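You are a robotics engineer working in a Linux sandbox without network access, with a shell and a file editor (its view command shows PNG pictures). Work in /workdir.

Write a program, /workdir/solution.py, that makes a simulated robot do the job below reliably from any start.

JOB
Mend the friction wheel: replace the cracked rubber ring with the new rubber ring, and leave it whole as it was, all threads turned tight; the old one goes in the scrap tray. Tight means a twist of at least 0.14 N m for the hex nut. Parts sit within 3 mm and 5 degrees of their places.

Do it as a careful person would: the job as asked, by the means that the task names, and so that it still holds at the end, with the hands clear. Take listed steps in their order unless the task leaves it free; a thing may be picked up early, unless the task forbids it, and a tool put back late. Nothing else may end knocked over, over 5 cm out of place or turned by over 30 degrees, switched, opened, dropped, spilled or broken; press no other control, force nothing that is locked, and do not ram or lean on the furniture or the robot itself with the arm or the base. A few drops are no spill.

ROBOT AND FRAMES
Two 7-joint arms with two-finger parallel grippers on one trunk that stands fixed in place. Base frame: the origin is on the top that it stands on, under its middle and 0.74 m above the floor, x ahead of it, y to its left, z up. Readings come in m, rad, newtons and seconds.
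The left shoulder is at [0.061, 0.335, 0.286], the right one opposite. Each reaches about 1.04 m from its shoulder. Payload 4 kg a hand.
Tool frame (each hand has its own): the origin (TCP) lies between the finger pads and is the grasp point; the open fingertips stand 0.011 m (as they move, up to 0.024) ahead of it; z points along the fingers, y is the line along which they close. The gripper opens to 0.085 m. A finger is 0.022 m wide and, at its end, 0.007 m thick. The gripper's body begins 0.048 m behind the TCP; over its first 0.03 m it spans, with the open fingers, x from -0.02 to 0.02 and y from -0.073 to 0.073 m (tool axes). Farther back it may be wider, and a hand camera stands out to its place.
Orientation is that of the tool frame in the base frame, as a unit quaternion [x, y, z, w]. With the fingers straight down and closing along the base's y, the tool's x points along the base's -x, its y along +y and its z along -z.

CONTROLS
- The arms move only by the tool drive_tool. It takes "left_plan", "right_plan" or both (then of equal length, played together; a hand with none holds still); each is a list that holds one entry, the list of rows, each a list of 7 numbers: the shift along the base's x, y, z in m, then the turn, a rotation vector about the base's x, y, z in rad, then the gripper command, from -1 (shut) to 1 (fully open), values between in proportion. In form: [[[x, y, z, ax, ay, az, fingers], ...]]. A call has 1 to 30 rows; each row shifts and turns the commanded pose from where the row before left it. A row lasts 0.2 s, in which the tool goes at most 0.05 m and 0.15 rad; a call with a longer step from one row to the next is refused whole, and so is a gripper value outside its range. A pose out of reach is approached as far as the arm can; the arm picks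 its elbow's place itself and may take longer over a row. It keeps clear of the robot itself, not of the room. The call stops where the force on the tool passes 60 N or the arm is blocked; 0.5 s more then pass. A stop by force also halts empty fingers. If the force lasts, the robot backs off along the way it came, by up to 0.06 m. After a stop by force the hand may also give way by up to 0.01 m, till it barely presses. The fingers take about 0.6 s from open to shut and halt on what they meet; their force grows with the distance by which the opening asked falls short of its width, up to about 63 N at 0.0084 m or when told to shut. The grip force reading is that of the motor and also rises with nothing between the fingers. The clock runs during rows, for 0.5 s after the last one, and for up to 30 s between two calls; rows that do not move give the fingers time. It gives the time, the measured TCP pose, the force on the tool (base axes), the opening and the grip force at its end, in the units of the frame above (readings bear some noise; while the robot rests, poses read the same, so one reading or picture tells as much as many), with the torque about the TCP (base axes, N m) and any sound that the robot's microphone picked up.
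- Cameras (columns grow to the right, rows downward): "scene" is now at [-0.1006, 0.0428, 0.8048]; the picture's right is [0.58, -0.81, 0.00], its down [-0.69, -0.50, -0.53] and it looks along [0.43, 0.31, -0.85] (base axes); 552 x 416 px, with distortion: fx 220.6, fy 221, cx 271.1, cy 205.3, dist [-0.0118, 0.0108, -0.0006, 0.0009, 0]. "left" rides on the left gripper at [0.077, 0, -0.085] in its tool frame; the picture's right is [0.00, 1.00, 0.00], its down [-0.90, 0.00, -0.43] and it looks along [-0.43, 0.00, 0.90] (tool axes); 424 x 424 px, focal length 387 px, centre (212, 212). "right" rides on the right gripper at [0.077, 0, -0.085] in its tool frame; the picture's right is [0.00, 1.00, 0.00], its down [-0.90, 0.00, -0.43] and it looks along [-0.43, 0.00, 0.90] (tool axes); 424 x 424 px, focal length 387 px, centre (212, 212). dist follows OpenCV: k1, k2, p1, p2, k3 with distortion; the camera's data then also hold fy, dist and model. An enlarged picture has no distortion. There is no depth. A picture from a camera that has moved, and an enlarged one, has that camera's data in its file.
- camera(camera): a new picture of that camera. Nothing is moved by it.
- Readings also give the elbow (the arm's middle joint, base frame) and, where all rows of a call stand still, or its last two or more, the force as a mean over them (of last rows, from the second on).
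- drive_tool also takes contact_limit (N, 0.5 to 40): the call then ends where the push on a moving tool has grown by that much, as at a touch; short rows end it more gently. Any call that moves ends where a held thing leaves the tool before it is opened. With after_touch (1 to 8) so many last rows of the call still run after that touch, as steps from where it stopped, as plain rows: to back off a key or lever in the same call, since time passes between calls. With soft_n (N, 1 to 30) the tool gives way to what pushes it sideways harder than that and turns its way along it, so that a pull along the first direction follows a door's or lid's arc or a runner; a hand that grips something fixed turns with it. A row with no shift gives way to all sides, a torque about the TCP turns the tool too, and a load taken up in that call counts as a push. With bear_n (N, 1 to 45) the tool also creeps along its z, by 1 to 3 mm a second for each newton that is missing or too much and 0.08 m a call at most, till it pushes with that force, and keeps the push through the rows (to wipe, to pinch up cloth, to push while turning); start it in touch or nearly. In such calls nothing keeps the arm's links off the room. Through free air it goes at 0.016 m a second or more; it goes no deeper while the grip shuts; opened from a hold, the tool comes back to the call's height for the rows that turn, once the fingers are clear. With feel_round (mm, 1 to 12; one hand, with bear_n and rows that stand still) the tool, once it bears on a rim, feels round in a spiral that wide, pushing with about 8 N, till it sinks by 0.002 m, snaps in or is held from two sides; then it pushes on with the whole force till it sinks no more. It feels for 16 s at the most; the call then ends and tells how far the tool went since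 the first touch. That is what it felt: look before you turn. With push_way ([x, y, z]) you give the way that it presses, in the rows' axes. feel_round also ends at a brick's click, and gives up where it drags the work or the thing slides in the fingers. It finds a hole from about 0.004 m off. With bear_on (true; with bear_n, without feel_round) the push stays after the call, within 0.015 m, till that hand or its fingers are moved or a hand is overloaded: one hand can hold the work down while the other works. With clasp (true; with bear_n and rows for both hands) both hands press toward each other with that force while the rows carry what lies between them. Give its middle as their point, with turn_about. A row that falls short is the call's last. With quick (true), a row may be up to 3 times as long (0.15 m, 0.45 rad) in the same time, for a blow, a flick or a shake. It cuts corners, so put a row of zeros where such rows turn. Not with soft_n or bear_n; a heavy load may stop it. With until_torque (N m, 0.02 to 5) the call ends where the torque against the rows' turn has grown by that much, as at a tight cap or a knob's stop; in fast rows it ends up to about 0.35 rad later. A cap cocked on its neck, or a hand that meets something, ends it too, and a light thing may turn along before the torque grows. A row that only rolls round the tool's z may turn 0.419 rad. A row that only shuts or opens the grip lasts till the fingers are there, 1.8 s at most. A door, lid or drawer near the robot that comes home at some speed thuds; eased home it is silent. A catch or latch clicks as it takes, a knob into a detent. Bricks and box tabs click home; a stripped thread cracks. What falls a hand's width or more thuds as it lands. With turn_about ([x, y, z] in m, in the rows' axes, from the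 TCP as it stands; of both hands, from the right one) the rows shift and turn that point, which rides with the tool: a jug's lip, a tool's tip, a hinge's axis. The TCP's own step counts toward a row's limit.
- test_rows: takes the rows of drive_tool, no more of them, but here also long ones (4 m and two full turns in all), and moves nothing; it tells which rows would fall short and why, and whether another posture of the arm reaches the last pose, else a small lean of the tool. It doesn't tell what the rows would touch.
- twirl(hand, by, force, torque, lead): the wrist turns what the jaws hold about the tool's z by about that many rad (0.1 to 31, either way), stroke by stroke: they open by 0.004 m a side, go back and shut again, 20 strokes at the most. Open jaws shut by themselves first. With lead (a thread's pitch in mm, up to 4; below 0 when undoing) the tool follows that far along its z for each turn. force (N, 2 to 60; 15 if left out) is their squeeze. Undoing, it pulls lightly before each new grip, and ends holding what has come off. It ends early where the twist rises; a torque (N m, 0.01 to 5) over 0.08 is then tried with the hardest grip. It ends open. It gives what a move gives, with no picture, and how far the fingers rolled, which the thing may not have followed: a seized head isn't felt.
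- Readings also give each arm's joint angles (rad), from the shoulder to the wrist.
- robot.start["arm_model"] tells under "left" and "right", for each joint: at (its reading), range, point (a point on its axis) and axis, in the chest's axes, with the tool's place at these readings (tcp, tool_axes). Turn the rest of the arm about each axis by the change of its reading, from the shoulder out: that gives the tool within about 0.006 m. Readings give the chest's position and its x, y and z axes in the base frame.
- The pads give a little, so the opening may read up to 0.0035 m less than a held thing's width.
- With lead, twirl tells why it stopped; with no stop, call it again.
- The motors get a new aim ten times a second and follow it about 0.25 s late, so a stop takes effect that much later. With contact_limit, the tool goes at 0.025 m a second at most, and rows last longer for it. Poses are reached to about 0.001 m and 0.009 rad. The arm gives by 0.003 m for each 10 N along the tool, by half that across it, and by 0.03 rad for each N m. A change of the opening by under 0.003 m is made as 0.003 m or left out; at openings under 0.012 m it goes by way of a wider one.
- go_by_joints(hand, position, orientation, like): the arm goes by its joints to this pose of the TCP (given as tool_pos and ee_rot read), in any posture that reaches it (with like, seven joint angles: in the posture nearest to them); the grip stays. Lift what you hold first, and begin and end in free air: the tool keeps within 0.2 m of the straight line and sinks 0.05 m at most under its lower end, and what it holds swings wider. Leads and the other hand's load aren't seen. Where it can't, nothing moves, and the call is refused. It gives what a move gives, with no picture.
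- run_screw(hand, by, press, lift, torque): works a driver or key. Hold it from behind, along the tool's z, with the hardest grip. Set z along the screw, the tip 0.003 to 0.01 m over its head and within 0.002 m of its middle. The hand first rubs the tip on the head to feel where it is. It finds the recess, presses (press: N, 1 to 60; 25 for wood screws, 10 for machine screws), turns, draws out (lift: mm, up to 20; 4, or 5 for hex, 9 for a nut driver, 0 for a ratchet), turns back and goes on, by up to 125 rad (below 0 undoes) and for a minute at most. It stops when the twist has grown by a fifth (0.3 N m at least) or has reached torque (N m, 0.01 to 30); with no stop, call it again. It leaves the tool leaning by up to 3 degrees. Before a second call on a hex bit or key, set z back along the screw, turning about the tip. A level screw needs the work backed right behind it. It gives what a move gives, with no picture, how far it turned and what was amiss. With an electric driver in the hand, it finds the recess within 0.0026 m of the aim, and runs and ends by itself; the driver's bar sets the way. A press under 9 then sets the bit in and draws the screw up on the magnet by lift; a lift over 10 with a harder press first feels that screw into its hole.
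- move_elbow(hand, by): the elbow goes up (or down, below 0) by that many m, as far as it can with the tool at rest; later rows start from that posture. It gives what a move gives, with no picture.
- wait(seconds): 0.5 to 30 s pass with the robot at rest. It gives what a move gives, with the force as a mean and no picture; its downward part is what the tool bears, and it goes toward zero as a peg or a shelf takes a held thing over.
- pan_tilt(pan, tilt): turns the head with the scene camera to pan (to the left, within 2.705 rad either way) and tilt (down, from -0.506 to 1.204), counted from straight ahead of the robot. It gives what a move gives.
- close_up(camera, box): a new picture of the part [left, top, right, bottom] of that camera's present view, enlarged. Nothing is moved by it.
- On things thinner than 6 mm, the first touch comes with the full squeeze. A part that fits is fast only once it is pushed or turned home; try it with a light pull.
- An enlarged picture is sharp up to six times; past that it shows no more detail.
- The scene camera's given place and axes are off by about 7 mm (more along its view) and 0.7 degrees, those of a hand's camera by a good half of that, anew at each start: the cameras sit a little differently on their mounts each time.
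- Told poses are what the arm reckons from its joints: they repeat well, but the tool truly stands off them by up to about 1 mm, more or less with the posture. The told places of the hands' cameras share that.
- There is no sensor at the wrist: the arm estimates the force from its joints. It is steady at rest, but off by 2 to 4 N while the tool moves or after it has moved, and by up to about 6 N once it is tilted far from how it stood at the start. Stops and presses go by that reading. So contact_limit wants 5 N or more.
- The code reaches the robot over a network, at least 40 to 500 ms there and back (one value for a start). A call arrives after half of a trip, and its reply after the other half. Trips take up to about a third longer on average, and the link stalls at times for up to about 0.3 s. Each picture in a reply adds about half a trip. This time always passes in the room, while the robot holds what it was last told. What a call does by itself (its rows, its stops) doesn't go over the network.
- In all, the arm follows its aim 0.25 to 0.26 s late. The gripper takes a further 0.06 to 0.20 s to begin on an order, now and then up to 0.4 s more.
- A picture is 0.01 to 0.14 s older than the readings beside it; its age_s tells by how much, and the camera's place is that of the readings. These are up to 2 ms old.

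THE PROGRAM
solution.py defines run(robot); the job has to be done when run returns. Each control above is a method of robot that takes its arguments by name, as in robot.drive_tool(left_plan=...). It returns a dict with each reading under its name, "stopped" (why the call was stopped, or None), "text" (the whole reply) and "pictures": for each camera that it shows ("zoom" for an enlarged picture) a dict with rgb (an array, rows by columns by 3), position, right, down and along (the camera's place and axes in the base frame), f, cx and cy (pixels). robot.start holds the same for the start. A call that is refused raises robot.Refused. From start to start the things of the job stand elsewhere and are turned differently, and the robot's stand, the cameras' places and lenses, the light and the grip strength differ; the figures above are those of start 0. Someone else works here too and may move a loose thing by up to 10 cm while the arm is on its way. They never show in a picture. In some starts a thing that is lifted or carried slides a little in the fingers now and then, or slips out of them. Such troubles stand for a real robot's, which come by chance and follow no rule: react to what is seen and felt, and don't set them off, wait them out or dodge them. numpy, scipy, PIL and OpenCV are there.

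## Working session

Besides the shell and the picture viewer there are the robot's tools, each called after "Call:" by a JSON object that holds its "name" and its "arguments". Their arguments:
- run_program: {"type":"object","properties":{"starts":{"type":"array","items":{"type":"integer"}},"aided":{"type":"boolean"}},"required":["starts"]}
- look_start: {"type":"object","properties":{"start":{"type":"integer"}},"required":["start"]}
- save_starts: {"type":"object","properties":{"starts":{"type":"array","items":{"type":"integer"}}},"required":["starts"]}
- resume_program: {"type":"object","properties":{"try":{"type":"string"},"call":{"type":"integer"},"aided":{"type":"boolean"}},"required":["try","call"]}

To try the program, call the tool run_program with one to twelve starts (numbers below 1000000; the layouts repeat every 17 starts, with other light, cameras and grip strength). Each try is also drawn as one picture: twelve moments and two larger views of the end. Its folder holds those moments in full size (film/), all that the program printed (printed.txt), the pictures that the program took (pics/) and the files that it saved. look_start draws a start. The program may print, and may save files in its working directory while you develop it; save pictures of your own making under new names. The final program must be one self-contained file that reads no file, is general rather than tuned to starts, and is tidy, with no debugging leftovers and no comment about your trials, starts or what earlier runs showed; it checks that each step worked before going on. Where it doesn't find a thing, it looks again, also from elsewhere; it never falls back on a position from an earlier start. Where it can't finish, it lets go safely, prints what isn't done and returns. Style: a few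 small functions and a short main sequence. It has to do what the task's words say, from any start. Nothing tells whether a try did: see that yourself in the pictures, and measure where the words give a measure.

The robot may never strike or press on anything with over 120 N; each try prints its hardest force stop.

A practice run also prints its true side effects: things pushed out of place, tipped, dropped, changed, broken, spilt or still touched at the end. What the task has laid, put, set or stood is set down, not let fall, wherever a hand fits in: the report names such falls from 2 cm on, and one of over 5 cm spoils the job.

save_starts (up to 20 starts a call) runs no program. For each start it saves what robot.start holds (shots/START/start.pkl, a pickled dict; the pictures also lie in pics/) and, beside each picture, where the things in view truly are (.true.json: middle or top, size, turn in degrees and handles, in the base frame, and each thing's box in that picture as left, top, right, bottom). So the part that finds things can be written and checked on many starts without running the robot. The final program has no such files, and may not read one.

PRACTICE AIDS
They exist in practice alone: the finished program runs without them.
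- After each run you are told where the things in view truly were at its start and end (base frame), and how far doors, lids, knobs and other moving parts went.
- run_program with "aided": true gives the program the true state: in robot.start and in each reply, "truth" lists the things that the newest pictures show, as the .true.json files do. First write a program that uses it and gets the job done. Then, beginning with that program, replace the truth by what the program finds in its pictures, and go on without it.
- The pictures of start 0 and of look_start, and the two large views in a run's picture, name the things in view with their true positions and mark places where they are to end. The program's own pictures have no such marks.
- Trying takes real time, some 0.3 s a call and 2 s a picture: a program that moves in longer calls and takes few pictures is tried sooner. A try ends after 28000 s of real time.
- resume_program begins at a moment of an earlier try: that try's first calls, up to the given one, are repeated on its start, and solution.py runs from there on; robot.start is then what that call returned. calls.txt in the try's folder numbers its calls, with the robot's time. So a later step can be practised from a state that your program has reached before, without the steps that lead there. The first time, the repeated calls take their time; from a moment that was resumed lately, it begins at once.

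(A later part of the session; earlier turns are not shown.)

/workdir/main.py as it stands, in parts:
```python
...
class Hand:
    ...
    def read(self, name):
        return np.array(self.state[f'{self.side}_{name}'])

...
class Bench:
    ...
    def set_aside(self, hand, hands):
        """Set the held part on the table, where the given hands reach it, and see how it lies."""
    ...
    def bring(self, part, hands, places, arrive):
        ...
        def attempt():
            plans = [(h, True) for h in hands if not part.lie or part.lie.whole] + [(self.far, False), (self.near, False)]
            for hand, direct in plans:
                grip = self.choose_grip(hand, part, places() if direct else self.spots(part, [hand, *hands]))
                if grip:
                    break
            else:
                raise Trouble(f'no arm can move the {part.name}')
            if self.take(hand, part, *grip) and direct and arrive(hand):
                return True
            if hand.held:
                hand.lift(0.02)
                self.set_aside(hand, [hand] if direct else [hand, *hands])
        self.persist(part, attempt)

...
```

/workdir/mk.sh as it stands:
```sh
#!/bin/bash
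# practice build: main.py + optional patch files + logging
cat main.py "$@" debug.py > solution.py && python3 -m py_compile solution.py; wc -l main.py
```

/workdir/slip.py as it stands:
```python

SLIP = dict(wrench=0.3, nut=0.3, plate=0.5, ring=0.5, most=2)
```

Call:
{"name": "run_program", "arguments": {"starts": [17,27,35,47,23,40], "aided": true}}

```text
start 17: the program ran to its end; ended at 1854 s after 710 calls; force stops 0; side effects: none; picture: runs/036_start17/film.png
truly, at the start (base frame, m): new rubber ring middle [0.259, 0.083, 0.007], turned 17.0 degrees; side plate middle [0.2, 0.28, 0.056], turned 90.0 degrees; cracked rubber ring middle [0.2, 0.28, 0.04], turned 90.0 degrees; scrap tray middle [0.24, 0.617, 0.015], turned 74.0 degrees
truly, at the end (base frame, m): new rubber ring middle [0.201, 0.28, 0.04], turned 25.0 degrees; side plate middle [0.2, 0.279, 0.055], turned 90.0 degrees; cracked rubber ring middle [0.24, 0.62, 0.011], turned -138.0 degrees; scrap top [0.24, 0.617, 0.004], turned 74.0 degrees; scrap tray middle [0.24, 0.617, 0.015], turned 74.0 degrees; wrench stand middle [0.073, 0.467, 0.019], turned 85.0 degrees
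Trying again: the right arm stopped: INJECTED: the held thing left the tool
Trying again: the right arm stopped: stopped in row 3 (right hand): the held thing left the tool; the commanded pose is now the measured one
The wheel is mended.

start 27: the program ran to its end; ended at 1757 s after 636 calls; force stops 0; side effects: none; picture: runs/036_start27/film.png
truly, at the start (base frame, m): new rubber ring middle [0.208, 0.237, 0.007], turned 96.0 degrees; side plate middle [0.15, 0.07, 0.056], turned -90.0 degrees; cracked rubber ring middle [0.15, 0.07, 0.04], turned -90.0 degrees; scrap top [0.07, -0.179, 0.004], turned -88.0 degrees; auger grease tin middle [0.579, 0.53, 0.463], turned -89.0 degrees; leaflet middle [0.449, 0.081, 0.133], turned -88.0 degrees; gearbox oil bottle middle [0.579, 0.4, 0.528], turned -107.0 degrees; socket wrench middle [0.255, -0.139, 0.057], turned -63.0 degrees; wrench stand middle [0.255, -0.139, 0.019], turned -63.0 degrees
truly, at the end (base frame, m): new rubber ring middle [0.15, 0.07, 0.04], turned 85.0 degrees; side plate middle [0.15, 0.071, 0.055], turned -90.0 degrees; hex nut middle [0.185, 0.07, 0.055], turned -110.0 degrees; hex nut middle [0.132, 0.1, 0.055], turned -96.0 degrees; hex nut middle [0.132, 0.04, 0.055], turned -158.0 degrees; cracked rubber ring middle [0.067, -0.176, 0.011], turned -26.0 degrees; scrap top [0.07, -0.179, 0.004], turned -88.0 degrees; socket wrench middle [0.255, -0.139, 0.057], turned -64.0 degrees; wrench stand middle [0.255, -0.139, 0.019], turned -63.0 degrees; auger grease tin middle [0.579, 0.53, 0.463], turned -89.0 degrees; scrap tray middle [0.07, -0.179, 0.015], turned -88.0 degrees; chute slick can middle [0.579, -0.45, 0.514], turned -106.0 degrees; gearbox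 oil bottle middle [0.579, 0.4, 0.528], turned -107.0 degrees; leaflet middle [0.449, 0.081, 0.133], turned -88.0 degrees
Trying again: the right arm stopped: INJECTED: the held thing left the tool
Trying again: the right arm stopped: INJECTED: the held thing left the tool
The wheel is mended.

start 35: the program ran to its end; ended at 2035 s after 762 calls; force stops 0; side effects: none; picture: runs/036_start35/film.png
truly, at the start (base frame, m): new rubber ring middle [0.243, -0.515, 0.007], turned 154.0 degrees; side plate middle [0.2, -0.27, 0.056], turned 90.0 degrees; cracked rubber ring middle [0.2, -0.27, 0.04], turned 90.0 degrees; scrap top [0.255, -0.07, 0.004], turned 65.0 degrees; scrap tray middle [0.255, -0.07, 0.015], turned 65.0 degrees
truly, at the end (base frame, m): new rubber ring middle [0.201, -0.27, 0.04], turned -109.0 degrees; side plate middle [0.2, -0.27, 0.055], turned 90.0 degrees; hex nut middle [0.165, -0.27, 0.055], turned -40.0 degrees; cracked rubber ring middle [0.254, -0.07, 0.011], turned 95.0 degrees; scrap top [0.255, -0.07, 0.004], turned 65.0 degrees; leaflet middle [-0.1, -0.422, 0.133], turned 92.0 degrees
Trying again: the left arm stopped: INJECTED: the held thing left the tool
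Trying again: the left arm stopped: INJECTED: the held thing left the tool
Trying again: the grip on the third nut failed
Trying again: the grip on the third nut failed
Trying again: the grip on the third nut failed
Trying again: the grip on the third nut failed
Trying again: the left arm stopped: INJECTED: the held thing left the tool
The wheel is mended.

start 47: the program ran to its end; ended at 1720 s after 676 calls; force stops 0; side effects: none; picture: runs/036_start47/film.png
truly, at the start (base frame, m): new rubber ring middle [0.198, 0.299, 0.007], turned -74.0 degrees; side plate middle [0.15, 0.07, 0.056], turned -90.0 degrees; cracked rubber ring middle [0.15, 0.07, 0.04], turned -90.0 degrees; scrap top [0.038, -0.167, 0.004], turned -87.0 degrees; socket wrench middle [0.248, -0.062, 0.057], turned -94.0 degrees; auger grease tin middle [0.579, 0.53, 0.463], turned -89.0 degrees; gearbox oil bottle middle [0.579, 0.4, 0.528], turned -107.0 degrees; leaflet middle [0.454, 0.241, 0.133], turned -99.0 degrees; wrench stand middle [0.248, -0.062, 0.019], turned -94.0 degrees
truly, at the end (base frame, m): new rubber ring middle [0.149, 0.07, 0.04], turned -17.0 degrees; side plate middle [0.15, 0.071, 0.055], turned -90.0 degrees; hex nut middle [0.185, 0.07, 0.055], turned -95.0 degrees; hex nut middle [0.132, 0.1, 0.055], turned 145.0 degrees; hex nut middle [0.132, 0.04, 0.055], turned -96.0 degrees; cracked rubber ring middle [0.037, -0.163, 0.011], turned -25.0 degrees; scrap top [0.038, -0.168, 0.004], turned -88.0 degrees; socket wrench middle [0.248, -0.062, 0.057], turned -94.0 degrees; wrench stand middle [0.248, -0.062, 0.019], turned -94.0 degrees; leaflet middle [0.454, 0.241, 0.133], turned -99.0 degrees; auger grease tin middle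 [0.579, 0.53, 0.463], turned -89.0 degrees; scrap tray middle [0.038, -0.168, 0.015], turned -88.0 degrees; chute slick can middle [0.579, -0.45, 0.514], turned -106.0 degrees; gearbox oil bottle middle [0.579, 0.4, 0.528], turned -107.0 degrees
Trying again: the right arm stopped: INJECTED: the held thing left the tool
Trying again: the grip on the second nut failed
Trying again: the right arm stopped: stopped in row 6 (right hand): the held thing left the tool; the commanded pose is now the measured one
The wheel is mended.

start 23: the program ran to its end; ended at 1631 s after 659 calls; force stops 0; side effects: none; picture: runs/036_start23/film.png
truly, at the start (base frame, m): new rubber ring middle [0.315, 0.055, 0.007], turned 58.0 degrees; side plate middle [0.15, 0.13, 0.056], turned 90.0 degrees; cracked rubber ring middle [0.15, 0.13, 0.04], turned 90.0 degrees; scrap top [0.234, 0.346, 0.004], turned 86.0 degrees; scrap tray middle [0.234, 0.346, 0.015], turned 86.0 degrees
truly, at the end (base frame, m): new rubber ring middle [0.151, 0.13, 0.04], turned 153.0 degrees; side plate middle [0.151, 0.13, 0.055], turned 90.0 degrees; cracked rubber ring middle [0.234, 0.346, 0.011], turned 55.0 degrees; scrap top [0.234, 0.346, 0.004], turned 86.0 degrees; scrap tray middle [0.234, 0.346, 0.015], turned 86.0 degrees
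Trying again: the right arm stopped: INJECTED: the held thing left the tool
Trying again: the right arm stopped: INJECTED: the held thing left the tool
The wheel is mended.

start 40: the program ran to its end; ended at 1688 s after 630 calls; force stops 0; side effects: none; picture: runs/036_start40/film.png
truly, at the start (base frame, m): new rubber ring middle [0.315, 0.055, 0.007], turned 58.0 degrees; side plate middle [0.15, 0.13, 0.056], turned 90.0 degrees; cracked rubber ring middle [0.15, 0.13, 0.04], turned 90.0 degrees; scrap top [0.234, 0.346, 0.004], turned 86.0 degrees
truly, at the end (base frame, m): new rubber ring middle [0.15, 0.13, 0.04], turned 159.0 degrees; side plate middle [0.151, 0.13, 0.055], turned 90.0 degrees; hex nut middle [0.168, 0.16, 0.055], turned 84.0 degrees; cracked rubber ring middle [0.231, 0.345, 0.011], turned 56.0 degrees; scrap top [0.234, 0.346, 0.004], turned 86.0 degrees; scrap tray middle [0.234, 0.346, 0.015], turned 86.0 degrees
Trying again: the grip on the second nut failed
Trying again: the right arm stopped: INJECTED: the held thing left the tool
The wheel is mended.
```

```bash
cd /workdir; cat far.txt; for s in 17 27 35 47 23 40; do echo == $s; grep -n "FALLEN\|PRINT" runs/036_start$s/log.txt | cut -c1-190; done
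```

```text
== 17
634:PRINT Trying again: the right arm stopped: INJECTED: the held thing left the tool
643:FALLEN 1 third nut lie0 far 0.77 [ 0.2496  0.2075 -0.0006] [-27.   0.] 10s [([0.249, 0.208, 0.005], -147.0, 0)]
644:FALLEN 2 third nut lie1 far 0.60 [0.251  0.2085 0.0035] [43.  0.] 17s [([0.249, 0.208, 0.005], -147.0, 0)]
649:FALLEN 3 third nut lie0 close 0.82 [ 0.2499  0.2072 -0.0001] [-27.   0.] 0s [([0.249, 0.208, 0.005], -147.0, 0)]
650:FALLEN 4 third nut lie1 close 0.63 [0.2484 0.2079 0.0034] [-28.   0.] 0s [([0.249, 0.208, 0.005], -147.0, 0)]
661:PRINT Trying again: the right arm stopped: stopped in row 3 (right hand): the held thing left the tool; the commanded pose is now the measured one
670:FALLEN 5 third nut lie0 far 0.79 [ 0.253   0.2097 -0.0004] [-28.   0.] 10s [([0.252, 0.21, 0.005], -147.0, 0)]
671:FALLEN 6 third nut lie1 far 0.61 [0.253  0.2115 0.0034] [-84.   0.] 17s [([0.252, 0.21, 0.005], -147.0, 0)]
676:FALLEN 7 third nut lie0 close 0.81 [0.2531 0.2095 0.0006] [-28.   0.] 0s [([0.252, 0.21, 0.005], -147.0, 0)]
677:FALLEN 8 third nut lie1 close 0.63 [0.2517 0.2103 0.0041] [-30.   0.] 0s [([0.252, 0.21, 0.005], -147.0, 0)]
891:PRINT The wheel is mended.
== 27
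460:PRINT Trying again: the right arm stopped: INJECTED: the held thing left the tool
469:FALLEN 1 first nut lie0 far 0.78 [ 0.2562  0.1361 -0.    ] [-32.   0.] 11s [([0.258, 0.136, 0.005], -30.0, 0)]
470:FALLEN 2 first nut lie1 far 0.67 [0.1981 0.1198 0.0021] [-19.   0.] 20s [([0.258, 0.136, 0.005], -30.0, 0)]
475:FALLEN 3 first nut lie0 close 0.83 [0.2563 0.1359 0.0002] [-30.   0.] 0s [([0.258, 0.136, 0.005], -30.0, 0)]
476:FALLEN 4 first nut lie1 close 0.64 [0.2547 0.1367 0.0036] [-32.   0.] 0s [([0.258, 0.136, 0.005], -30.0, 0)]
555:PRINT Trying again: the right arm stopped: INJECTED: the held thing left the tool
564:FALLEN 5 third nut lie0 far 0.85 [0.1776 0.0342 0.0502] [-19.   0.] 11s [([0.179, 0.035, 0.055], -79.0, 0)]
565:FALLEN 6 third nut lie1 far 0.57 [ 0.1981  0.1193 -0.0001] [-53.   0.] 20s [([0.185, 0.07, 0.062], -121.0, 0)]
570:FALLEN 7 third nut lie0 close 0.87 [0.178  0.0342 0.0505] [-20.   0.] 0s [([0.179, 0.035, 0.055], -79.0, 0)]
571:FALLEN 8 third nut lie1 close 0.47 [0.1869 0.0376 0.0723] [-27.   0.] 0s [([0.179, 0.035, 0.055], -79.0, 0)]
790:PRINT The wheel is mended.
== 35
172:PRINT Trying again: the left arm stopped: INJECTED: the held thing left the tool
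181:FALLEN 1 first nut lie0 far 0.79 [ 0.2895 -0.2733 -0.0006] [-37.   0.] 10s [([0.29, -0.274, 0.005], 26.0, 0)]
182:FALLEN 2 first nut lie1 far 0.64 [ 0.2884 -0.2738  0.0027] [28.  0.] 18s [([0.29, -0.274, 0.005], 26.0, 0)]
187:FALLEN 3 first nut lie0 close 0.82 [ 0.2896 -0.2735  0.0004] [26.  0.] 0s [([0.29, -0.274, 0.005], 26.0, 0)]
188:FALLEN 4 first nut lie1 close 0.66 [ 0.2883 -0.2727  0.0038] [-28.   0.] 0s [([0.29, -0.274, 0.005], 26.0, 0)]
415:PRINT Trying again: the left arm stopped: INJECTED: the held thing left the tool
424:FALLEN 5 third nut lie0 far 0.86 [ 0.1982 -0.0285  0.004 ] [-17.   0.] 11s [([0.199, -0.029, 0.009], 41.0, 0)]
425:FALLEN 6 third nut lie1 far 0.56 [ 0.1997 -0.031   0.0087] [3. 0.] 19s [([0.199, -0.029, 0.009], 41.0, 0)]
430:FALLEN 7 third nut lie0 close 0.89 [ 0.1981 -0.0284  0.0051] [-19.   0.] 0s [([0.199, -0.029, 0.009], 41.0, 0)]
431:FALLEN 8 third nut lie1 close 0.50 [ 0.1962 -0.0305  0.0072] [-60.   0.] 0s [([0.199, -0.029, 0.009], 41.0, 0)]
441:PRINT Trying again: the grip on the third nut failed
450:FALLEN 9 third nut lie0 far 0.84 [ 0.1981 -0.0282  0.0034] [-19.   0.] 10s [([0.199, -0.029, 0.009], 41.0, 0)]
451:FALLEN 10 third nut lie1 far 0.54 [ 0.1988 -0.0305  0.0052] [-3.  0.] 18s [([0.199, -0.029, 0.009], 41.0, 0)]
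456:FALLEN 11 third nut lie0 close 0.90 [ 0.1983 -0.0281  0.0043] [-19.   0.] 0s [([0.199, -0.029, 0.009], 41.0, 0)]
457:FALLEN 12 third nut lie1 close 0.53 [ 0.1961 -0.0302  0.007 ] [-52.   0.] 0s [([0.199, -0.029, 0.009], 41.0, 0)]
467:PRINT Trying again: the grip on the third nut failed
476:FALLEN 13 third nut lie0 far 0.84 [ 0.1979 -0.0286  0.0035] [-20.   0.] 11s [([0.199, -0.029, 0.009], 41.0, 0)]
477:FALLEN 14 third nut lie1 far 0.49 [ 0.1984 -0.0309  0.0046] [15.  0.] 19s [([0.199, -0.029, 0.009], 41.0, 0)]
482:FALLEN 15 third nut lie0 close 0.88 [ 0.1982 -0.0284  0.0043] [-19.   0.] 0s [([0.199, -0.029, 0.009], 41.0, 0)]
483:FALLEN 16 third nut lie1 close 0.50 [ 0.1978 -0.0256 -0.0002] [-55.   0.] 0s [([0.199, -0.029, 0.009], 41.0, 0)]
493:PRINT Trying again: the grip on the third nut failed
502:FALLEN 17 third nut lie0 far 0.85 [ 0.1982 -0.0285  0.0037] [-19.   0.] 10s [([0.199, -0.029, 0.009], 41.0, 0)]
503:FALLEN 18 third nut lie1 far 0.49 [ 0.1981 -0.0307  0.0058] [22.  0.] 19s [([0.199, -0.029, 0.009], 41.0, 0)]
508:FALLEN 19 third nut lie0 close 0.89 [ 0.1982 -0.0284  0.0045] [-19.   0.] 0s [([0.199, -0.029, 0.009], 41.0, 0)]
509:FALLEN 20 third nut lie1 close 0.50 [ 0.1972 -0.0248 -0.0001] [-44.   0.] 0s [([0.199, -0.029, 0.009], 41.0, 0)]
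519:PRINT Trying again: the grip on the third nut failed
528:FALLEN 21 third nut lie0 far 0.85 [ 0.1982 -0.0285  0.0038] [-18.   0.] 11s [([0.199, -0.029, 0.009], 41.0, 0)]
529:FALLEN 22 third nut lie1 far 0.50 [ 0.1981 -0.0308  0.0062] [23.  0.] 18s [([0.199, -0.029, 0.009], 41.0, 0)]
534:FALLEN 23 third nut lie0 close 0.88 [ 0.198  -0.0285  0.0044] [-19.   0.] 0s [([0.199, -0.029, 0.009], 41.0, 0)]
535:FALLEN 24 third nut lie1 close 0.49 [ 0.1985 -0.0313  0.011 ] [-11.   0.] 0s [([0.199, -0.029, 0.009], 41.0, 0)]
714:PRINT Trying again: the left arm stopped: INJECTED: the held thing left the tool
723:FALLEN 25 second nut lie0 far 0.76 [ 0.3384 -0.2382 -0.0004] [-8.  0.] 10s [([0.339, -0.238, 0.005], 58.0, 0)]
724:FALLEN 26 second nut lie1 far 0.63 [ 0.3393 -0.2391  0.004 ] [-60.   0.] 18s [([0.339, -0.238, 0.005], 58.0, 0)]
729:FALLEN 27 second nut lie0 close 0.83 [ 0.3386 -0.2379  0.0006] [-2.  0.] 0s [([0.339, -0.238, 0.005], 58.0, 0)]
730:FALLEN 28 second nut lie1 close 0.67 [ 0.3382 -0.237   0.0001] [23.  0.] 0s [([0.339, -0.238, 0.005], 58.0, 0)]
971:PRINT The wheel is mended.
== 47
268:PRINT Trying again: the right arm stopped: INJECTED: the held thing left the tool
277:FALLEN 1 second nut lie0 far 0.38 [0.2474 0.1765 0.0009] [-55.   0.] 11s [([0.246, 0.176, 0.007], -70.0, 90)]
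278:FALLEN 2 second nut lie1 far 0.84 [0.2467 0.1765 0.0073] [19.  0.] 21s [([0.246, 0.176, 0.007], -70.0, 90)]
283:FALLEN 3 second nut lie0 close 0.35 [0.2469 0.1767 0.0021] [38.  0.] 0s [([0.246, 0.176, 0.007], -70.0, 90)]
284:FALLEN 4 second nut lie1 close 0.85 [0.2468 0.1766 0.0068] [19.  0.] 0s [([0.246, 0.176, 0.007], -70.0, 90)]
311:FALLEN 5 second nut lie0 far 0.82 [0.285  0.1143 0.0009] [-13.   0.] 12s [([0.284, 0.114, 0.005], 108.0, 180)]
312:FALLEN 6 second nut lie1 far 0.66 [0.3688 0.1208 0.0556] [-63.   0.] 21s [([0.284, 0.114, 0.005], 108.0, 180)]
317:FALLEN 7 second nut lie0 close 0.85 [0.2847 0.1143 0.0001] [-12.   0.] 0s [([0.284, 0.114, 0.005], 108.0, 180)]
318:FALLEN 8 second nut lie1 close 0.68 [0.2859 0.1153 0.0035] [42.  0.] 0s [([0.284, 0.114, 0.005], 108.0, 180)]
326:PRINT Trying again: the grip on the second nut failed
335:FALLEN 9 second nut lie0 far 0.85 [0.2686 0.1679 0.0002] [-20.   0.] 11s [([0.268, 0.168, 0.005], 101.0, 180)]
336:FALLEN 10 second nut lie1 far 0.69 [0.3698 0.1198 0.0529] [-59.   0.] 19s [([0.268, 0.168, 0.005], 101.0, 180)]
341:FALLEN 11 second nut lie0 close 0.86 [0.2687 0.1681 0.0005] [-19.   0.] 0s [([0.268, 0.168, 0.005], 101.0, 180)]
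342:FALLEN 12 second nut lie1 close 0.68 [0.2685 0.1697 0.0041] [-81.   0.] 0s [([0.268, 0.168, 0.005], 101.0, 180)]
512:PRINT Trying again: the right arm stopped: stopped in row 6 (right hand): the held thing left the tool; the commanded pose is now the measured one
521:FALLEN 13 cracked ring lie0 far 0.77 [0.1542 0.0727 0.0349] [72.  1.] 5s [([0.15, 0.07, 0.04], -90.0, 0)]
526:FALLEN 14 cracked ring lie0 close 0.73 [0.1544 0.0729 0.0349] [5. 1.] 2s [([0.15, 0.07, 0.04], -90.0, 0)]
837:PRINT The wheel is mended.
== 23
253:PRINT Trying again: the right arm stopped: INJECTED: the held thing left the tool
262:FALLEN 1 second nut lie0 far 0.78 [0.1665 0.1583 0.0579] [0. 0.] 11s [([0.168, 0.16, 0.062], 120.0, 0)]
263:FALLEN 2 second nut lie1 far 0.62 [0.1633 0.1586 0.061 ] [-78.   0.] 20s [([0.168, 0.16, 0.062], 120.0, 0)]
268:FALLEN 3 second nut lie0 close 0.78 [0.1666 0.1581 0.0578] [-0.  0.] 0s [([0.168, 0.16, 0.062], 120.0, 0)]
269:FALLEN 4 second nut lie1 close 0.60 [0.1633 0.1583 0.0607] [-77.   0.] 0s [([0.168, 0.16, 0.062], 120.0, 0)]
539:PRINT Trying again: the right arm stopped: INJECTED: the held thing left the tool
548:FALLEN 5 first nut lie0 far 0.78 [ 0.1564  0.0184 -0.0019] [-0.  0.] 10s [([0.158, 0.021, 0.005], 60.0, 0)]
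549:FALLEN 6 first nut lie1 far 0.62 [0.1555 0.0197 0.0018] [-57.   0.] 18s [([0.158, 0.021, 0.005], 60.0, 0)]
554:FALLEN 7 first nut lie0 close 0.80 [0.1567 0.0185 0.    ] [-1.  0.] 0s [([0.158, 0.021, 0.005], 60.0, 0)]
555:FALLEN 8 first nut lie1 close 0.64 [0.1575 0.02   0.0036] [60.  0.] 0s [([0.158, 0.021, 0.005], 60.0, 0)]
816:PRINT The wheel is mended.
== 40
498:PRINT Trying again: the grip on the second nut failed
507:FALLEN 1 second nut lie0 far 0.66 [ 0.2343  0.1468 -0.002 ] [-26.   0.] 10s [([0.234, 0.15, 0.005], 86.0, 0)]
508:FALLEN 2 second nut lie1 far 0.62 [0.1681 0.1577 0.0446] [43.  0.] 19s [([0.168, 0.1, 0.062], 61.0, 0)]
513:FALLEN 3 second nut lie0 close 0.71 [0.2338 0.1482 0.0007] [-33.   0.] 0s [([0.234, 0.15, 0.005], 86.0, 0)]
514:FALLEN 4 second nut lie1 close 0.62 [0.2351 0.149  0.0043] [30.  0.] 0s [([0.234, 0.15, 0.005], 86.0, 0)]
528:PRINT Trying again: the right arm stopped: INJECTED: the held thing left the tool
537:FALLEN 5 second nut lie0 far 0.72 [ 0.2207  0.0347 -0.0003] [-6.  0.] 10s [([0.222, 0.037, 0.005], 173.0, 0)]
538:FALLEN 6 second nut lie1 far 0.59 [0.2225 0.0348 0.0043] [-9.  0.] 18s [([0.222, 0.037, 0.005], 173.0, 0)]
543:FALLEN 7 second nut lie0 close 0.76 [0.2212 0.035  0.0007] [-7.  0.] 0s [([0.222, 0.037, 0.005], 173.0, 0)]
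544:FALLEN 8 second nut lie1 close 0.62 [0.2206 0.0364 0.004 ] [-68.   0.] 0s [([0.222, 0.037, 0.005], 173.0, 0)]
787:PRINT The wheel is mended.
```

```bash
cd /workdir && sed -n 484,499p runs/036_start40/log.txt | cut -c1-220; echo; sed -n 432,441p runs/036_start35/log.txt | cut -c1-220;  sed -n 458,467p runs/036_start35/log.txt | cut -c1-220; sed -n 484,493p runs/036_start35/log.txt | cut -c1-220; sed -n 510,519p runs/036_start35/log.txt | cut -c1-220; sed -n 536,550p runs/036_start35/log.txt | cut -c1-220; cat sights.py; cat far.txt
```

```text
   #380 drive r t=964 tip [0.1672 0.0996 0.0571] y91 l-0 w0.0130 g23 F [-1  0 -3] q [ 0.9  0.7 -0.7 -0.3] contact_limit=7 stopped in row 3 (right hand): the force on the tool changed by as muc
   #381 drive r t=965 tip [0.1672 0.0996 0.0571] y91 l-0 w0.0130 g24 F [-1  0 -2] q [ 0.9  0.7 -0.7 -0.3]  
<< attach first nut right -0.0001 -> True
   #382 drive r t=967 tip [0.1676 0.0993 0.1093] y90 l-0 w0.0245 g0 F [-2 -1 -1] q [ 0.8  0.6 -0.8 -0.2]  
<< release  right -> None
<< bring  first nut    -> None
>> bring  second nut    t=967
<< choose_grip  right second nut  -> (0.5236 0 [0.2596 0.1984 0.    ] y61 l0)
>> take  right second nut 0.5236 0 [0.2596 0.1984 0.    ] y61 l0 t=967
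   #385 drive r t=971 tip [0.2588 0.1979 0.0908] y61 l0 w0.0245 g0 F [-2 -1 -2] q [ 0.9  0.9 -0.6 -0.5]  
   #386 camera right
<< sight  second nut  -> True [0.2595 0.1986 0.     0.5482 0.    ]
   #387 drive r t=977 tip [0.2598 0.1989 0.0009] y61 l-0 w0.0245 g0 F [0 0 0] q [ 0.9  1.  -0.5 -0.5] contact_limit=7 
   #388 drive r t=978 tip [0.2599 0.199  0.0011] y61 l-0 w0.0086 g0 F [0 0 0] q [ 0.9  1.  -0.5 -0.5]  
PRINT Trying again: the grip on the second nut failed
>> recover  second nut t=978

<< search  third nut -> None
<< spots third nut ['left', 'left'] 6 [ 0.36 -0.2   0.  ]
<< choose_grip  left third nut  -> (0.5236 0 [ 0.1981 -0.0284  0.0051] y-49 l0)
>> take  left third nut 0.5236 0 [ 0.1981 -0.0284  0.0051] y-49 l0 t=891
   #349 drive l t=895 tip [ 0.1982 -0.0283  0.0778] y-49 l-0 w0.0246 g0 F [-2 -1 -2] q [ 1.5  0.5  0.5 -0. ]  
   #350 drive l t=899 tip [ 0.1982 -0.0283  0.0276] y-49 l-0 w0.0246 g0 F [-3  0  0] q [1.5 0.6 0.4 0.1] contact_limit=7 stopped in row 14 (left hand): the force on the tool changed by as muc
   #351 drive l t=900 tip [ 0.1981 -0.0286  0.0312] y-49 l-0 w0.0246 g0 F [-2  0 -1] q [1.5 0.6 0.4 0. ]  
   #352 drive l t=901 tip [ 0.1984 -0.029   0.0272] y-49 l0 w0.0246 g0 F [-2 -1  0] q [1.5 0.6 0.4 0.1] contact_limit=7 stopped in row 5 (left hand): the force on the tool changed by as much
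   #353 drive l t=902 tip [ 0.1978 -0.0281  0.0303] y-49 l-0 w0.0246 g0 F [-2 -1 -2] q [1.5 0.6 0.4 0. ]  
PRINT Trying again: the grip on the third nut failed
<< search  third nut -> None
<< spots third nut ['left', 'left'] 6 [ 0.36 -0.2   0.  ]
<< choose_grip  left third nut  -> (0.5236 0 [ 0.1983 -0.0281  0.0043] y-109 l0)
>> take  left third nut 0.5236 0 [ 0.1983 -0.0281  0.0043] y-109 l0 t=949
   #369 drive l t=955 tip [ 0.1981 -0.0282  0.0784] y-110 l-0 w0.0246 g0 F [-2  0 -2] q [1.3 0.5 0.1 0.8]  
   #370 drive l t=959 tip [ 0.1976 -0.0278  0.0273] y-109 l0 w0.0246 g0 F [-1  1 -2] q [1.3 0.6 0.1 0.8] contact_limit=7 stopped in row 15 (left hand): the force on the tool changed by as muc
   #371 drive l t=960 tip [ 0.198  -0.0276  0.0303] y-109 l0 w0.0246 g0 F [-1 -1 -3] q [1.3 0.6 0.1 0.8]  
   #372 drive l t=962 tip [ 0.1991 -0.0286  0.0275] y-110 l0 w0.0246 g0 F [ 0 -1 -2] q [1.3 0.6 0.1 0.8] contact_limit=7 stopped in row 5 (left hand): the force on the tool changed by as much
   #373 drive l t=963 tip [ 0.1985 -0.0279  0.0298] y-110 l0 w0.0246 g0 F [ 0  0 -3] q [1.3 0.6 0.1 0.8]  
PRINT Trying again: the grip on the third nut failed
<< search  third nut -> None
<< spots third nut ['left', 'left'] 6 [ 0.36 -0.2   0.  ]
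<< choose_grip  left third nut  -> (0.5236 0 [ 0.1982 -0.0284  0.0043] y11 l0)
>> take  left third nut 0.5236 0 [ 0.1982 -0.0284  0.0043] y11 l0 t=1010
   #389 drive l t=1015 tip [ 0.1984 -0.0288  0.0769] y11 l0 w0.0246 g0 F [-2 -1 -2] q [ 1.7  0.5  0.7 -0.9]  
   #390 drive l t=1018 tip [ 0.1971 -0.0275  0.0273] y10 l-0 w0.0246 g0 F [-2  1 -1] q [ 1.6  0.6  0.6 -0.8] contact_limit=7 stopped in row 14 (left hand): the force on the tool changed by as muc
   #391 drive l t=1019 tip [ 0.1982 -0.0281  0.0301] y10 l-0 w0.0246 g0 F [-2  0 -3] q [ 1.6  0.6  0.6 -0.8]  
   #392 drive l t=1021 tip [ 0.1981 -0.0283  0.0272] y11 l-0 w0.0246 g0 F [-1  0  0] q [ 1.6  0.6  0.6 -0.8] contact_limit=7 stopped in row 5 (left hand): the force on the tool changed by as much
   #393 drive l t=1022 tip [ 0.1984 -0.0281  0.0305] y11 l0 w0.0246 g0 F [ 0  0 -3] q [ 1.6  0.6  0.6 -0.8]  
PRINT Trying again: the grip on the third nut failed
<< search  third nut -> None
<< spots third nut ['left', 'left'] 6 [ 0.36 -0.2   0.  ]
<< choose_grip  left third nut  -> (0.5236 0 [ 0.1982 -0.0284  0.0045] y-109 l0)
>> take  left third nut 0.5236 0 [ 0.1982 -0.0284  0.0045] y-109 l0 t=1072
   #409 drive l t=1078 tip [ 0.1955 -0.0353  0.0781] y-109 l-0 w0.0246 g0 F [-1  0 -2] q [1.3 0.5 0.1 0.7]  
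   #410 drive l t=1081 tip [ 0.1984 -0.0292  0.0273] y-110 l0 w0.0246 g0 F [0 0 0] q [1.3 0.6 0.1 0.8] contact_limit=7 stopped in row 14 (left hand): the force on the tool changed by as muc
   #411 drive l t=1082 tip [ 0.1981 -0.0288  0.03  ] y-110 l0 w0.0246 g0 F [ 0  0 -2] q [1.3 0.6 0.1 0.8]  
   #412 drive l t=1084 tip [ 0.1988 -0.0281  0.0275] y-110 l0 w0.0246 g0 F [-1  0 -1] q [1.2 0.6 0.  0.8] contact_limit=7 stopped in row 5 (left hand): the force on the tool changed by as much
   #413 drive l t=1085 tip [ 0.1981 -0.0286  0.0303] y-110 l0 w0.0246 g0 F [-2  0 -2] q [1.3 0.6 0.1 0.7]  
PRINT Trying again: the grip on the third nut failed
<< search  third nut -> None
<< spots third nut ['left', 'left'] 6 [ 0.36 -0.2   0.  ]
<< choose_grip  left third nut  -> (0.5236 0 [ 0.198  -0.0285  0.0044] y-49 l0)
>> take  left third nut 0.5236 0 [ 0.198  -0.0285  0.0044] y-49 l0 t=1131
   #429 drive l t=1136 tip [ 0.2039 -0.0344  0.0782] y-49 l-0 w0.0246 g0 F [-1  0 -1] q [ 1.4  0.5  0.3 -0.1]  
   #430 drive l t=1140 tip [ 0.1981 -0.0286  0.0015] y-49 l0 w0.0246 g0 F [-2 -1  0] q [ 1.3  0.7  0.2 -0. ] contact_limit=7 stopped in row 19 (left hand): the force on the tool changed by as muc
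   #431 drive l t=1142 tip [ 0.1981 -0.0288  0.0038] y-49 l0 w0.0129 g36 F [-1 -1 -1] q [ 1.3  0.7  0.2 -0. ]  
   #432 drive l t=1144 tip [ 0.1983 -0.0285  0.0333] y-49 l0 w0.0129 g36 F [ 0  0 -3] q [ 1.4  0.6  0.3 -0.1] contact_limit=20 
<< take  left third nut 0.5236 0 [ 0.198  -0.0285  0.0044] y-49 l0 -> True
   #433 drive l t=1146 tip [ 0.1981 -0.0289  0.0533] y-49 l0 w0.0129 g36 F [-1 -1 -3] q [ 1.4  0.5  0.3 -0.1] contact_limit=20 
>> set_aside  left  t=1146
<< spots third nut ['left', 'left'] 6 [ 0.36 -0.2   0.  ]
   #435 drive l t=1148 tip [0.2401 0.0803 0.0779] y-90 l-0 w0.0129 g36 F [ 0  0 -2] q [1.  0.4 0.1 0.7]  
   #436 drive l t=1153 tip [ 0.24    0.0796 -0.0012] y-90 l0 w0.0129 g36 F [-3  0 -2] q [1.  0.6 0.1 0.7] contact_limit=7 stopped in row 20 (left hand): the force on the tool changed by as muc
<< put  left  -> -0.0012
import re,glob,json,numpy as np,cv2,main as M
from PIL import Image
np.set_printoptions(precision=4,suppress=True,linewidth=200)
class H:
    def __init__(s,mount,pic,w):
        s.mount=mount; s.w=w
        r,d,a=[np.array(pic[k]) for k in('right','down','along')]
        y=r; z=-0.43*d+0.9*a; z/=np.linalg.norm(z); x=np.cross(y,z)
        R=M.Rot.from_matrix(np.c_[x,y,z]); s.q=R.as_quat(); s.p=np.array(pic['position'])-R.apply([0.077,0,-0.085])
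    def read(s,k): return {'gripper_width':s.w,'tool_pos':s.p,'ee_rot':s.q}[k]
def cases(pattern,word):
    for d in sorted(glob.glob('runs/'+pattern)):
        pics=[f for f in sorted(glob.glob(d+'/pics/*.png'),key=lambda f:int(f.split('/')[-1].split('_')[0])) if '/000_' not in f]
        k=-1;mounts={};w={'left':.085,'right':.085}
        try: lines=open(d+'/log.txt').read().split('\n')
        except: continue
        for l in lines:
            m=re.search(r'#\d+ drive (\w) .* w(0\.\d+)',l)
            if m: w['left' if m[1]=='l' else 'right']=float(m[2])
            m=re.match(r'<< calibrate\s+(\w+).*\[(.*)\]\s*$',l)
            if m: mounts[m[1]]=np.array(m[2].split(),float)/1000
            if re.search(r'#\d+ camera',l): k+=1
            m=re.match(r'<< sight\s+(.*?)\s+(?:[\d.]+\s+)?-> (True|False)(?: \[(.*)\])?',l)
            if m and word in m[1] and 0<=k<len(pics):
                f=pics[k]; side=f[:-4].split('_')[-1]
                if side=='scene': continue
                j=json.load(open(f[:-4]+'.json')); p={a:(np.array(v) if isinstance(v,list) else v) for a,v in j.items()}; p['rgb']=np.array(Image.open(f).convert('RGB'))
                yield f,M.View(p,H(mounts.get(side,np.zeros(6)),p,w[side])),(np.array(m[3].split(),float) if m[3] else None)
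```

```bash
cd /workdir && python3 - <<'E'
s=open('main.py').read()
a="""                self.set_aside(hand, [hand] if direct else [hand, *hands])
"""
assert s.count(a)==1
s=s.replace(a,a+"""                part.lost |= direct
""")
open('main.py','w').write(s)
E
sleep 240; cat far.txt; pgrep -af ne3; ./mk.sh slip.py
```

```text
1113 main.py
```

Call:
{"name": "run_program", "arguments": {"starts": [25,18,22,29,34,44,20,24], "aided": true}}

```text
start 25: the program ran to its end; ended at 1931 s after 777 calls; force stops 0; side effects: none; picture: runs/037_start25/film.png
truly, at the start (base frame, m): new rubber ring middle [0.321, -0.415, 0.007], turned 73.0 degrees; side plate middle [0.2, -0.32, 0.056], turned 90.0 degrees; cracked rubber ring middle [0.2, -0.32, 0.04], turned 90.0 degrees; scrap top [0.278, -0.138, 0.004], turned 83.0 degrees; scrap tray middle [0.278, -0.138, 0.015], turned 83.0 degrees
truly, at the end (base frame, m): new rubber ring middle [0.201, -0.32, 0.04], turned 65.0 degrees; side plate middle [0.2, -0.32, 0.055], turned 90.0 degrees; hex nut middle [0.165, -0.32, 0.055], turned 80.0 degrees; cracked rubber ring middle [0.276, -0.137, 0.011], turned 9.0 degrees; scrap top [0.277, -0.139, 0.004], turned 83.0 degrees
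Trying again: the left arm stopped: INJECTED: the held thing left the tool
Trying again: the left arm stopped: INJECTED: the held thing left the tool
Trying again: the left arm stopped: INJECTED: the held thing left the tool
Trying again: the left arm stopped: stopped in row 3 (left hand): the held thing left the tool; the commanded pose is now the measured one
Trying again: the left arm stopped: INJECTED: the held thing left the tool
Trying again: the left arm stopped: INJECTED: the held thing left the tool
Trying again: the left arm stopped: INJECTED: the held thing left the tool
The wheel is mended.

start 18: the program ran to its end; ended at 404 s after 246 calls; force stops 0; side effects: none; picture: runs/037_start18/film.png
truly, at the start (base frame, m): new rubber ring middle [0.243, -0.515, 0.007], turned 154.0 degrees; side plate middle [0.2, -0.27, 0.056], turned 90.0 degrees; cracked rubber ring middle [0.2, -0.27, 0.04], turned 90.0 degrees; scrap top [0.255, -0.07, 0.004], turned 65.0 degrees; scrap tray middle [0.255, -0.07, 0.015], turned 65.0 degrees
truly, at the end (base frame, m): new rubber ring middle [0.243, -0.515, 0.007], turned 154.0 degrees; side plate middle [0.2, -0.27, 0.056], turned 90.0 degrees; hex nut middle [0.165, -0.27, 0.055], turned 107.0 degrees; hex nut middle [0.217, -0.3, 0.055], turned -180.0 degrees; hex nut middle [0.217, -0.24, 0.055], turned 142.0 degrees; cracked rubber ring middle [0.2, -0.27, 0.04], turned 90.0 degrees; scrap top [0.255, -0.07, 0.004], turned 65.0 degrees; leaflet middle [-0.1, -0.422, 0.133], turned 92.0 degrees; socket wrench middle [0.358, -0.276, 0.051], turned 90.0 degrees
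Trying again: the right arm stopped: INJECTED: the held thing left the tool
Trying again: there is no room for the wrench
Trying again: there is no room for the wrench
Trying again: there is no room for the wrench
Trying again: there is no room for the wrench
Trying again: there is no room for the wrench
Trying again: there is no room for the wrench
Trying again: there is no room for the wrench
The wheel is not mended: the work on the wrench keeps going wrong

start 22: the program ran to its end; ended at 1819 s after 719 calls; force stops 0; side effects: none; picture: runs/037_start22/film.png
truly, at the start (base frame, m): new rubber ring middle [0.291, -0.594, 0.007], turned 103.0 degrees; side plate middle [0.2, -0.32, 0.056], turned 90.0 degrees; cracked rubber ring middle [0.2, -0.32, 0.04], turned 90.0 degrees; scrap top [0.255, -0.004, 0.004], turned 101.0 degrees; scrap tray middle [0.255, -0.004, 0.015], turned 101.0 degrees
truly, at the end (base frame, m): new rubber ring middle [0.2, -0.32, 0.04], turned -51.0 degrees; side plate middle [0.2, -0.319, 0.055], turned -30.0 degrees; hex nut middle [0.165, -0.32, 0.055], turned 82.0 degrees; cracked rubber ring middle [0.254, -0.005, 0.011], turned 131.0 degrees; scrap top [0.255, -0.004, 0.004], turned 101.0 degrees; leaflet middle [-0.133, -0.432, 0.133], turned 90.0 degrees; scrap tray middle [0.255, -0.004, 0.015], turned 101.0 degrees
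Trying again: the right arm stopped: INJECTED: the held thing left the tool
Trying again: the right arm stopped: INJECTED: the held thing left the tool
Trying again: the grip on the side plate failed
Trying again: the left arm stopped: INJECTED: the held thing left the tool
The wheel is mended.

start 29: the program ran to its end; ended at 1767 s after 707 calls; force stops 0; side effects: none; picture: runs/037_start29/film.png
truly, at the start (base frame, m): new rubber ring middle [0.309, -0.401, 0.007], turned 178.0 degrees; side plate middle [0.2, -0.22, 0.056], turned 90.0 degrees; hex nut middle [0.165, -0.22, 0.055], turned 90.0 degrees; hex nut middle [0.217, -0.19, 0.055], turned 90.0 degrees; cracked rubber ring middle [0.2, -0.22, 0.04], turned 90.0 degrees; scrap top [0.288, 0.053, 0.004], turned 115.0 degrees; scrap tray middle [0.288, 0.053, 0.015], turned 115.0 degrees
truly, at the end (base frame, m): new rubber ring middle [0.2, -0.22, 0.04], turned 59.0 degrees; side plate middle [0.199, -0.22, 0.055], turned 90.0 degrees; hex nut middle [0.165, -0.22, 0.055], turned 83.0 degrees; hex nut middle [0.217, -0.19, 0.055], turned 85.0 degrees; cracked rubber ring middle [0.287, 0.052, 0.011], turned 34.0 degrees; scrap top [0.288, 0.053, 0.004], turned 115.0 degrees; scrap tray middle [0.288, 0.053, 0.015], turned 115.0 degrees
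Trying again: the right arm stopped: INJECTED: the held thing left the tool
Trying again: the right arm stopped: INJECTED: the held thing left the tool
Trying again: there is no room for the wrench
Trying again: there is no room for the wrench
Trying again: there is no room for the wrench
Trying again: the left arm stopped: INJECTED: the held thing left the tool
The wheel is mended.

start 34: the program ran to its end; ended at 1704 s after 615 calls; force stops 0; side effects: none; picture: runs/037_start34/film.png
truly, at the start (base frame, m): new rubber ring middle [0.259, 0.083, 0.007], turned 17.0 degrees; side plate middle [0.2, 0.28, 0.056], turned 90.0 degrees; cracked rubber ring middle [0.2, 0.28, 0.04], turned 90.0 degrees; scrap tray middle [0.24, 0.617, 0.015], turned 74.0 degrees
truly, at the end (base frame, m): new rubber ring middle [0.201, 0.28, 0.04], turned 20.0 degrees; side plate middle [0.201, 0.28, 0.055], turned 90.0 degrees; hex nut middle [0.218, 0.25, 0.055], turned 82.0 degrees; cracked rubber ring middle [0.24, 0.618, 0.011], turned -140.0 degrees; scrap top [0.24, 0.617, 0.004], turned 74.0 degrees; scrap tray middle [0.24, 0.617, 0.015], turned 74.0 degrees; wrench stand middle [0.073, 0.467, 0.019], turned 85.0 degrees
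Trying again: the right arm stopped: stopped in row 7 (right hand): the held thing left the tool; the commanded pose is now the measured one
The wheel is mended.

start 44: the program ran to its end; ended at 11531 s after 3028 calls; force stops 0; side effects: none; picture: runs/037_start44/film.png
truly, at the start (base frame, m): new rubber ring middle [0.208, 0.237, 0.007], turned 96.0 degrees; side plate middle [0.15, 0.07, 0.056], turned -90.0 degrees; cracked rubber ring middle [0.15, 0.07, 0.04], turned -90.0 degrees; scrap top [0.07, -0.179, 0.004], turned -88.0 degrees; leaflet middle [0.449, 0.081, 0.133], turned -88.0 degrees; gearbox oil bottle middle [0.579, 0.4, 0.528], turned -107.0 degrees; socket wrench middle [0.255, -0.139, 0.057], turned -63.0 degrees; wrench stand middle [0.255, -0.139, 0.019], turned -63.0 degrees
truly, at the end (base frame, m): new rubber ring middle [0.208, 0.237, 0.007], turned 96.0 degrees; side plate middle [0.15, 0.07, 0.056], turned -90.0 degrees; hex nut middle [0.185, 0.07, 0.055], turned -87.0 degrees; hex nut middle [0.132, 0.1, 0.055], turned -90.0 degrees; hex nut middle [0.133, 0.04, 0.055], turned -20.0 degrees; cracked rubber ring middle [0.15, 0.07, 0.04], turned -90.0 degrees; scrap top [0.07, -0.179, 0.004], turned -88.0 degrees; socket wrench middle [0.256, -0.139, 0.057], turned 117.0 degrees; wrench stand middle [0.255, -0.139, 0.019], turned -63.0 degrees; leaflet middle [0.449, 0.081, 0.133], turned -88.0 degrees; scrap tray middle [0.07, -0.179, 0.015], turned -88.0 degrees; gearbox oil bottle middle [0.579, 0.4, 0.528], turned -107.0 degrees
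Trying again: the right arm stopped: INJECTED: the held thing left the tool
Trying again: the right arm stopped: stopped in row 6 (right hand): the held thing left the tool; the commanded pose is now the measured one
Trying again: the left arm stopped: INJECTED: the held thing left the tool
Trying again: the left arm reaches no place for the wrench
Trying again: the first nut does not turn
Trying again: the first nut does not turn
Trying again: the first nut does not turn
Trying again: the first nut does not turn
Trying again: the first nut does not turn
Trying again: the first nut does not turn
Trying again: the first nut does not turn
Trying again: the first nut does not turn
Trying again: the first nut does not turn
Trying again: the first nut does not turn
The wheel is not mended: the work on the first nut keeps going wrong
The arm is not drawn back: the right arm stopped: stopped in row 3 (right hand): the held thing left the tool; the commanded pose is now the measured one

start 20: the program ran to its end; ended at 13852 s after 3078 calls; force stops 0; side effects: none; picture: runs/037_start20/film.png
truly, at the start (base frame, m): new rubber ring middle [0.195, -0.504, 0.007], turned -45.0 degrees; side plate middle [0.2, -0.32, 0.056], turned 90.0 degrees; cracked rubber ring middle [0.2, -0.32, 0.04], turned 90.0 degrees; scrap top [0.282, -0.014, 0.004], turned 118.0 degrees; scrap tray middle [0.282, -0.014, 0.015], turned 118.0 degrees
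truly, at the end (base frame, m): new rubber ring middle [0.195, -0.504, 0.007], turned -45.0 degrees; side plate middle [0.2, -0.32, 0.056], turned 89.0 degrees; hex nut middle [0.165, -0.32, 0.055], turned 114.0 degrees; hex nut middle [0.217, -0.35, 0.055], turned 93.0 degrees; hex nut middle [0.218, -0.29, 0.055], turned 179.0 degrees; cracked rubber ring middle [0.2, -0.32, 0.04], turned 89.0 degrees; scrap top [0.282, -0.014, 0.004], turned 118.0 degrees; socket wrench middle [0.101, -0.164, 0.057], turned 74.0 degrees; wrench stand middle [0.1, -0.164, 0.019], turned 73.0 degrees; scrap tray middle [0.282, -0.014, 0.015], turned 118.0 degrees; leaflet middle [-0.111, -0.439, 0.133], turned 94.0 degrees
Trying again: the right arm stopped: INJECTED: the held thing left the tool
Trying again: there is no room for the wrench
Trying again: there is no room for the wrench
Trying again: there is no room for the wrench
Trying again: there is no room for the wrench
Trying again: the first nut does not turn
Trying again: the first nut does not turn
Trying again: the first nut does not turn
Trying again: the first nut does not turn
Trying again: the first nut does not turn
Trying again: the first nut does not turn
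Trying again: the first nut does not turn
Trying again: the first nut does not turn
Trying again: the first nut does not turn
Trying again: the first nut does not turn
The wheel is not mended: the work on the first nut keeps going wrong
The arm is not drawn back: the left arm stopped: stopped in row 6 (left hand): the arm was blocked; the commanded pose is now the measured one

start 24: the program ran to its end; ended at 1579 s after 592 calls; force stops 0; side effects: none; picture: runs/037_start24/film.png
truly, at the start (base frame, m): new rubber ring middle [0.277, -0.495, 0.007], turned -22.0 degrees; side plate middle [0.2, -0.27, 0.056], turned 90.0 degrees; cracked rubber ring middle [0.2, -0.27, 0.04], turned 90.0 degrees; scrap top [0.194, 0.059, 0.004], turned 72.0 degrees
truly, at the end (base frame, m): new rubber ring middle [0.201, -0.27, 0.04], turned 117.0 degrees; side plate middle [0.2, -0.27, 0.055], turned 90.0 degrees; hex nut middle [0.165, -0.27, 0.055], turned 84.0 degrees; cracked rubber ring middle [0.195, 0.059, 0.011], turned 81.0 degrees; scrap top [0.194, 0.059, 0.004], turned 72.0 degrees; scrap tray middle [0.194, 0.059, 0.015], turned 72.0 degrees
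The wheel is mended.
```

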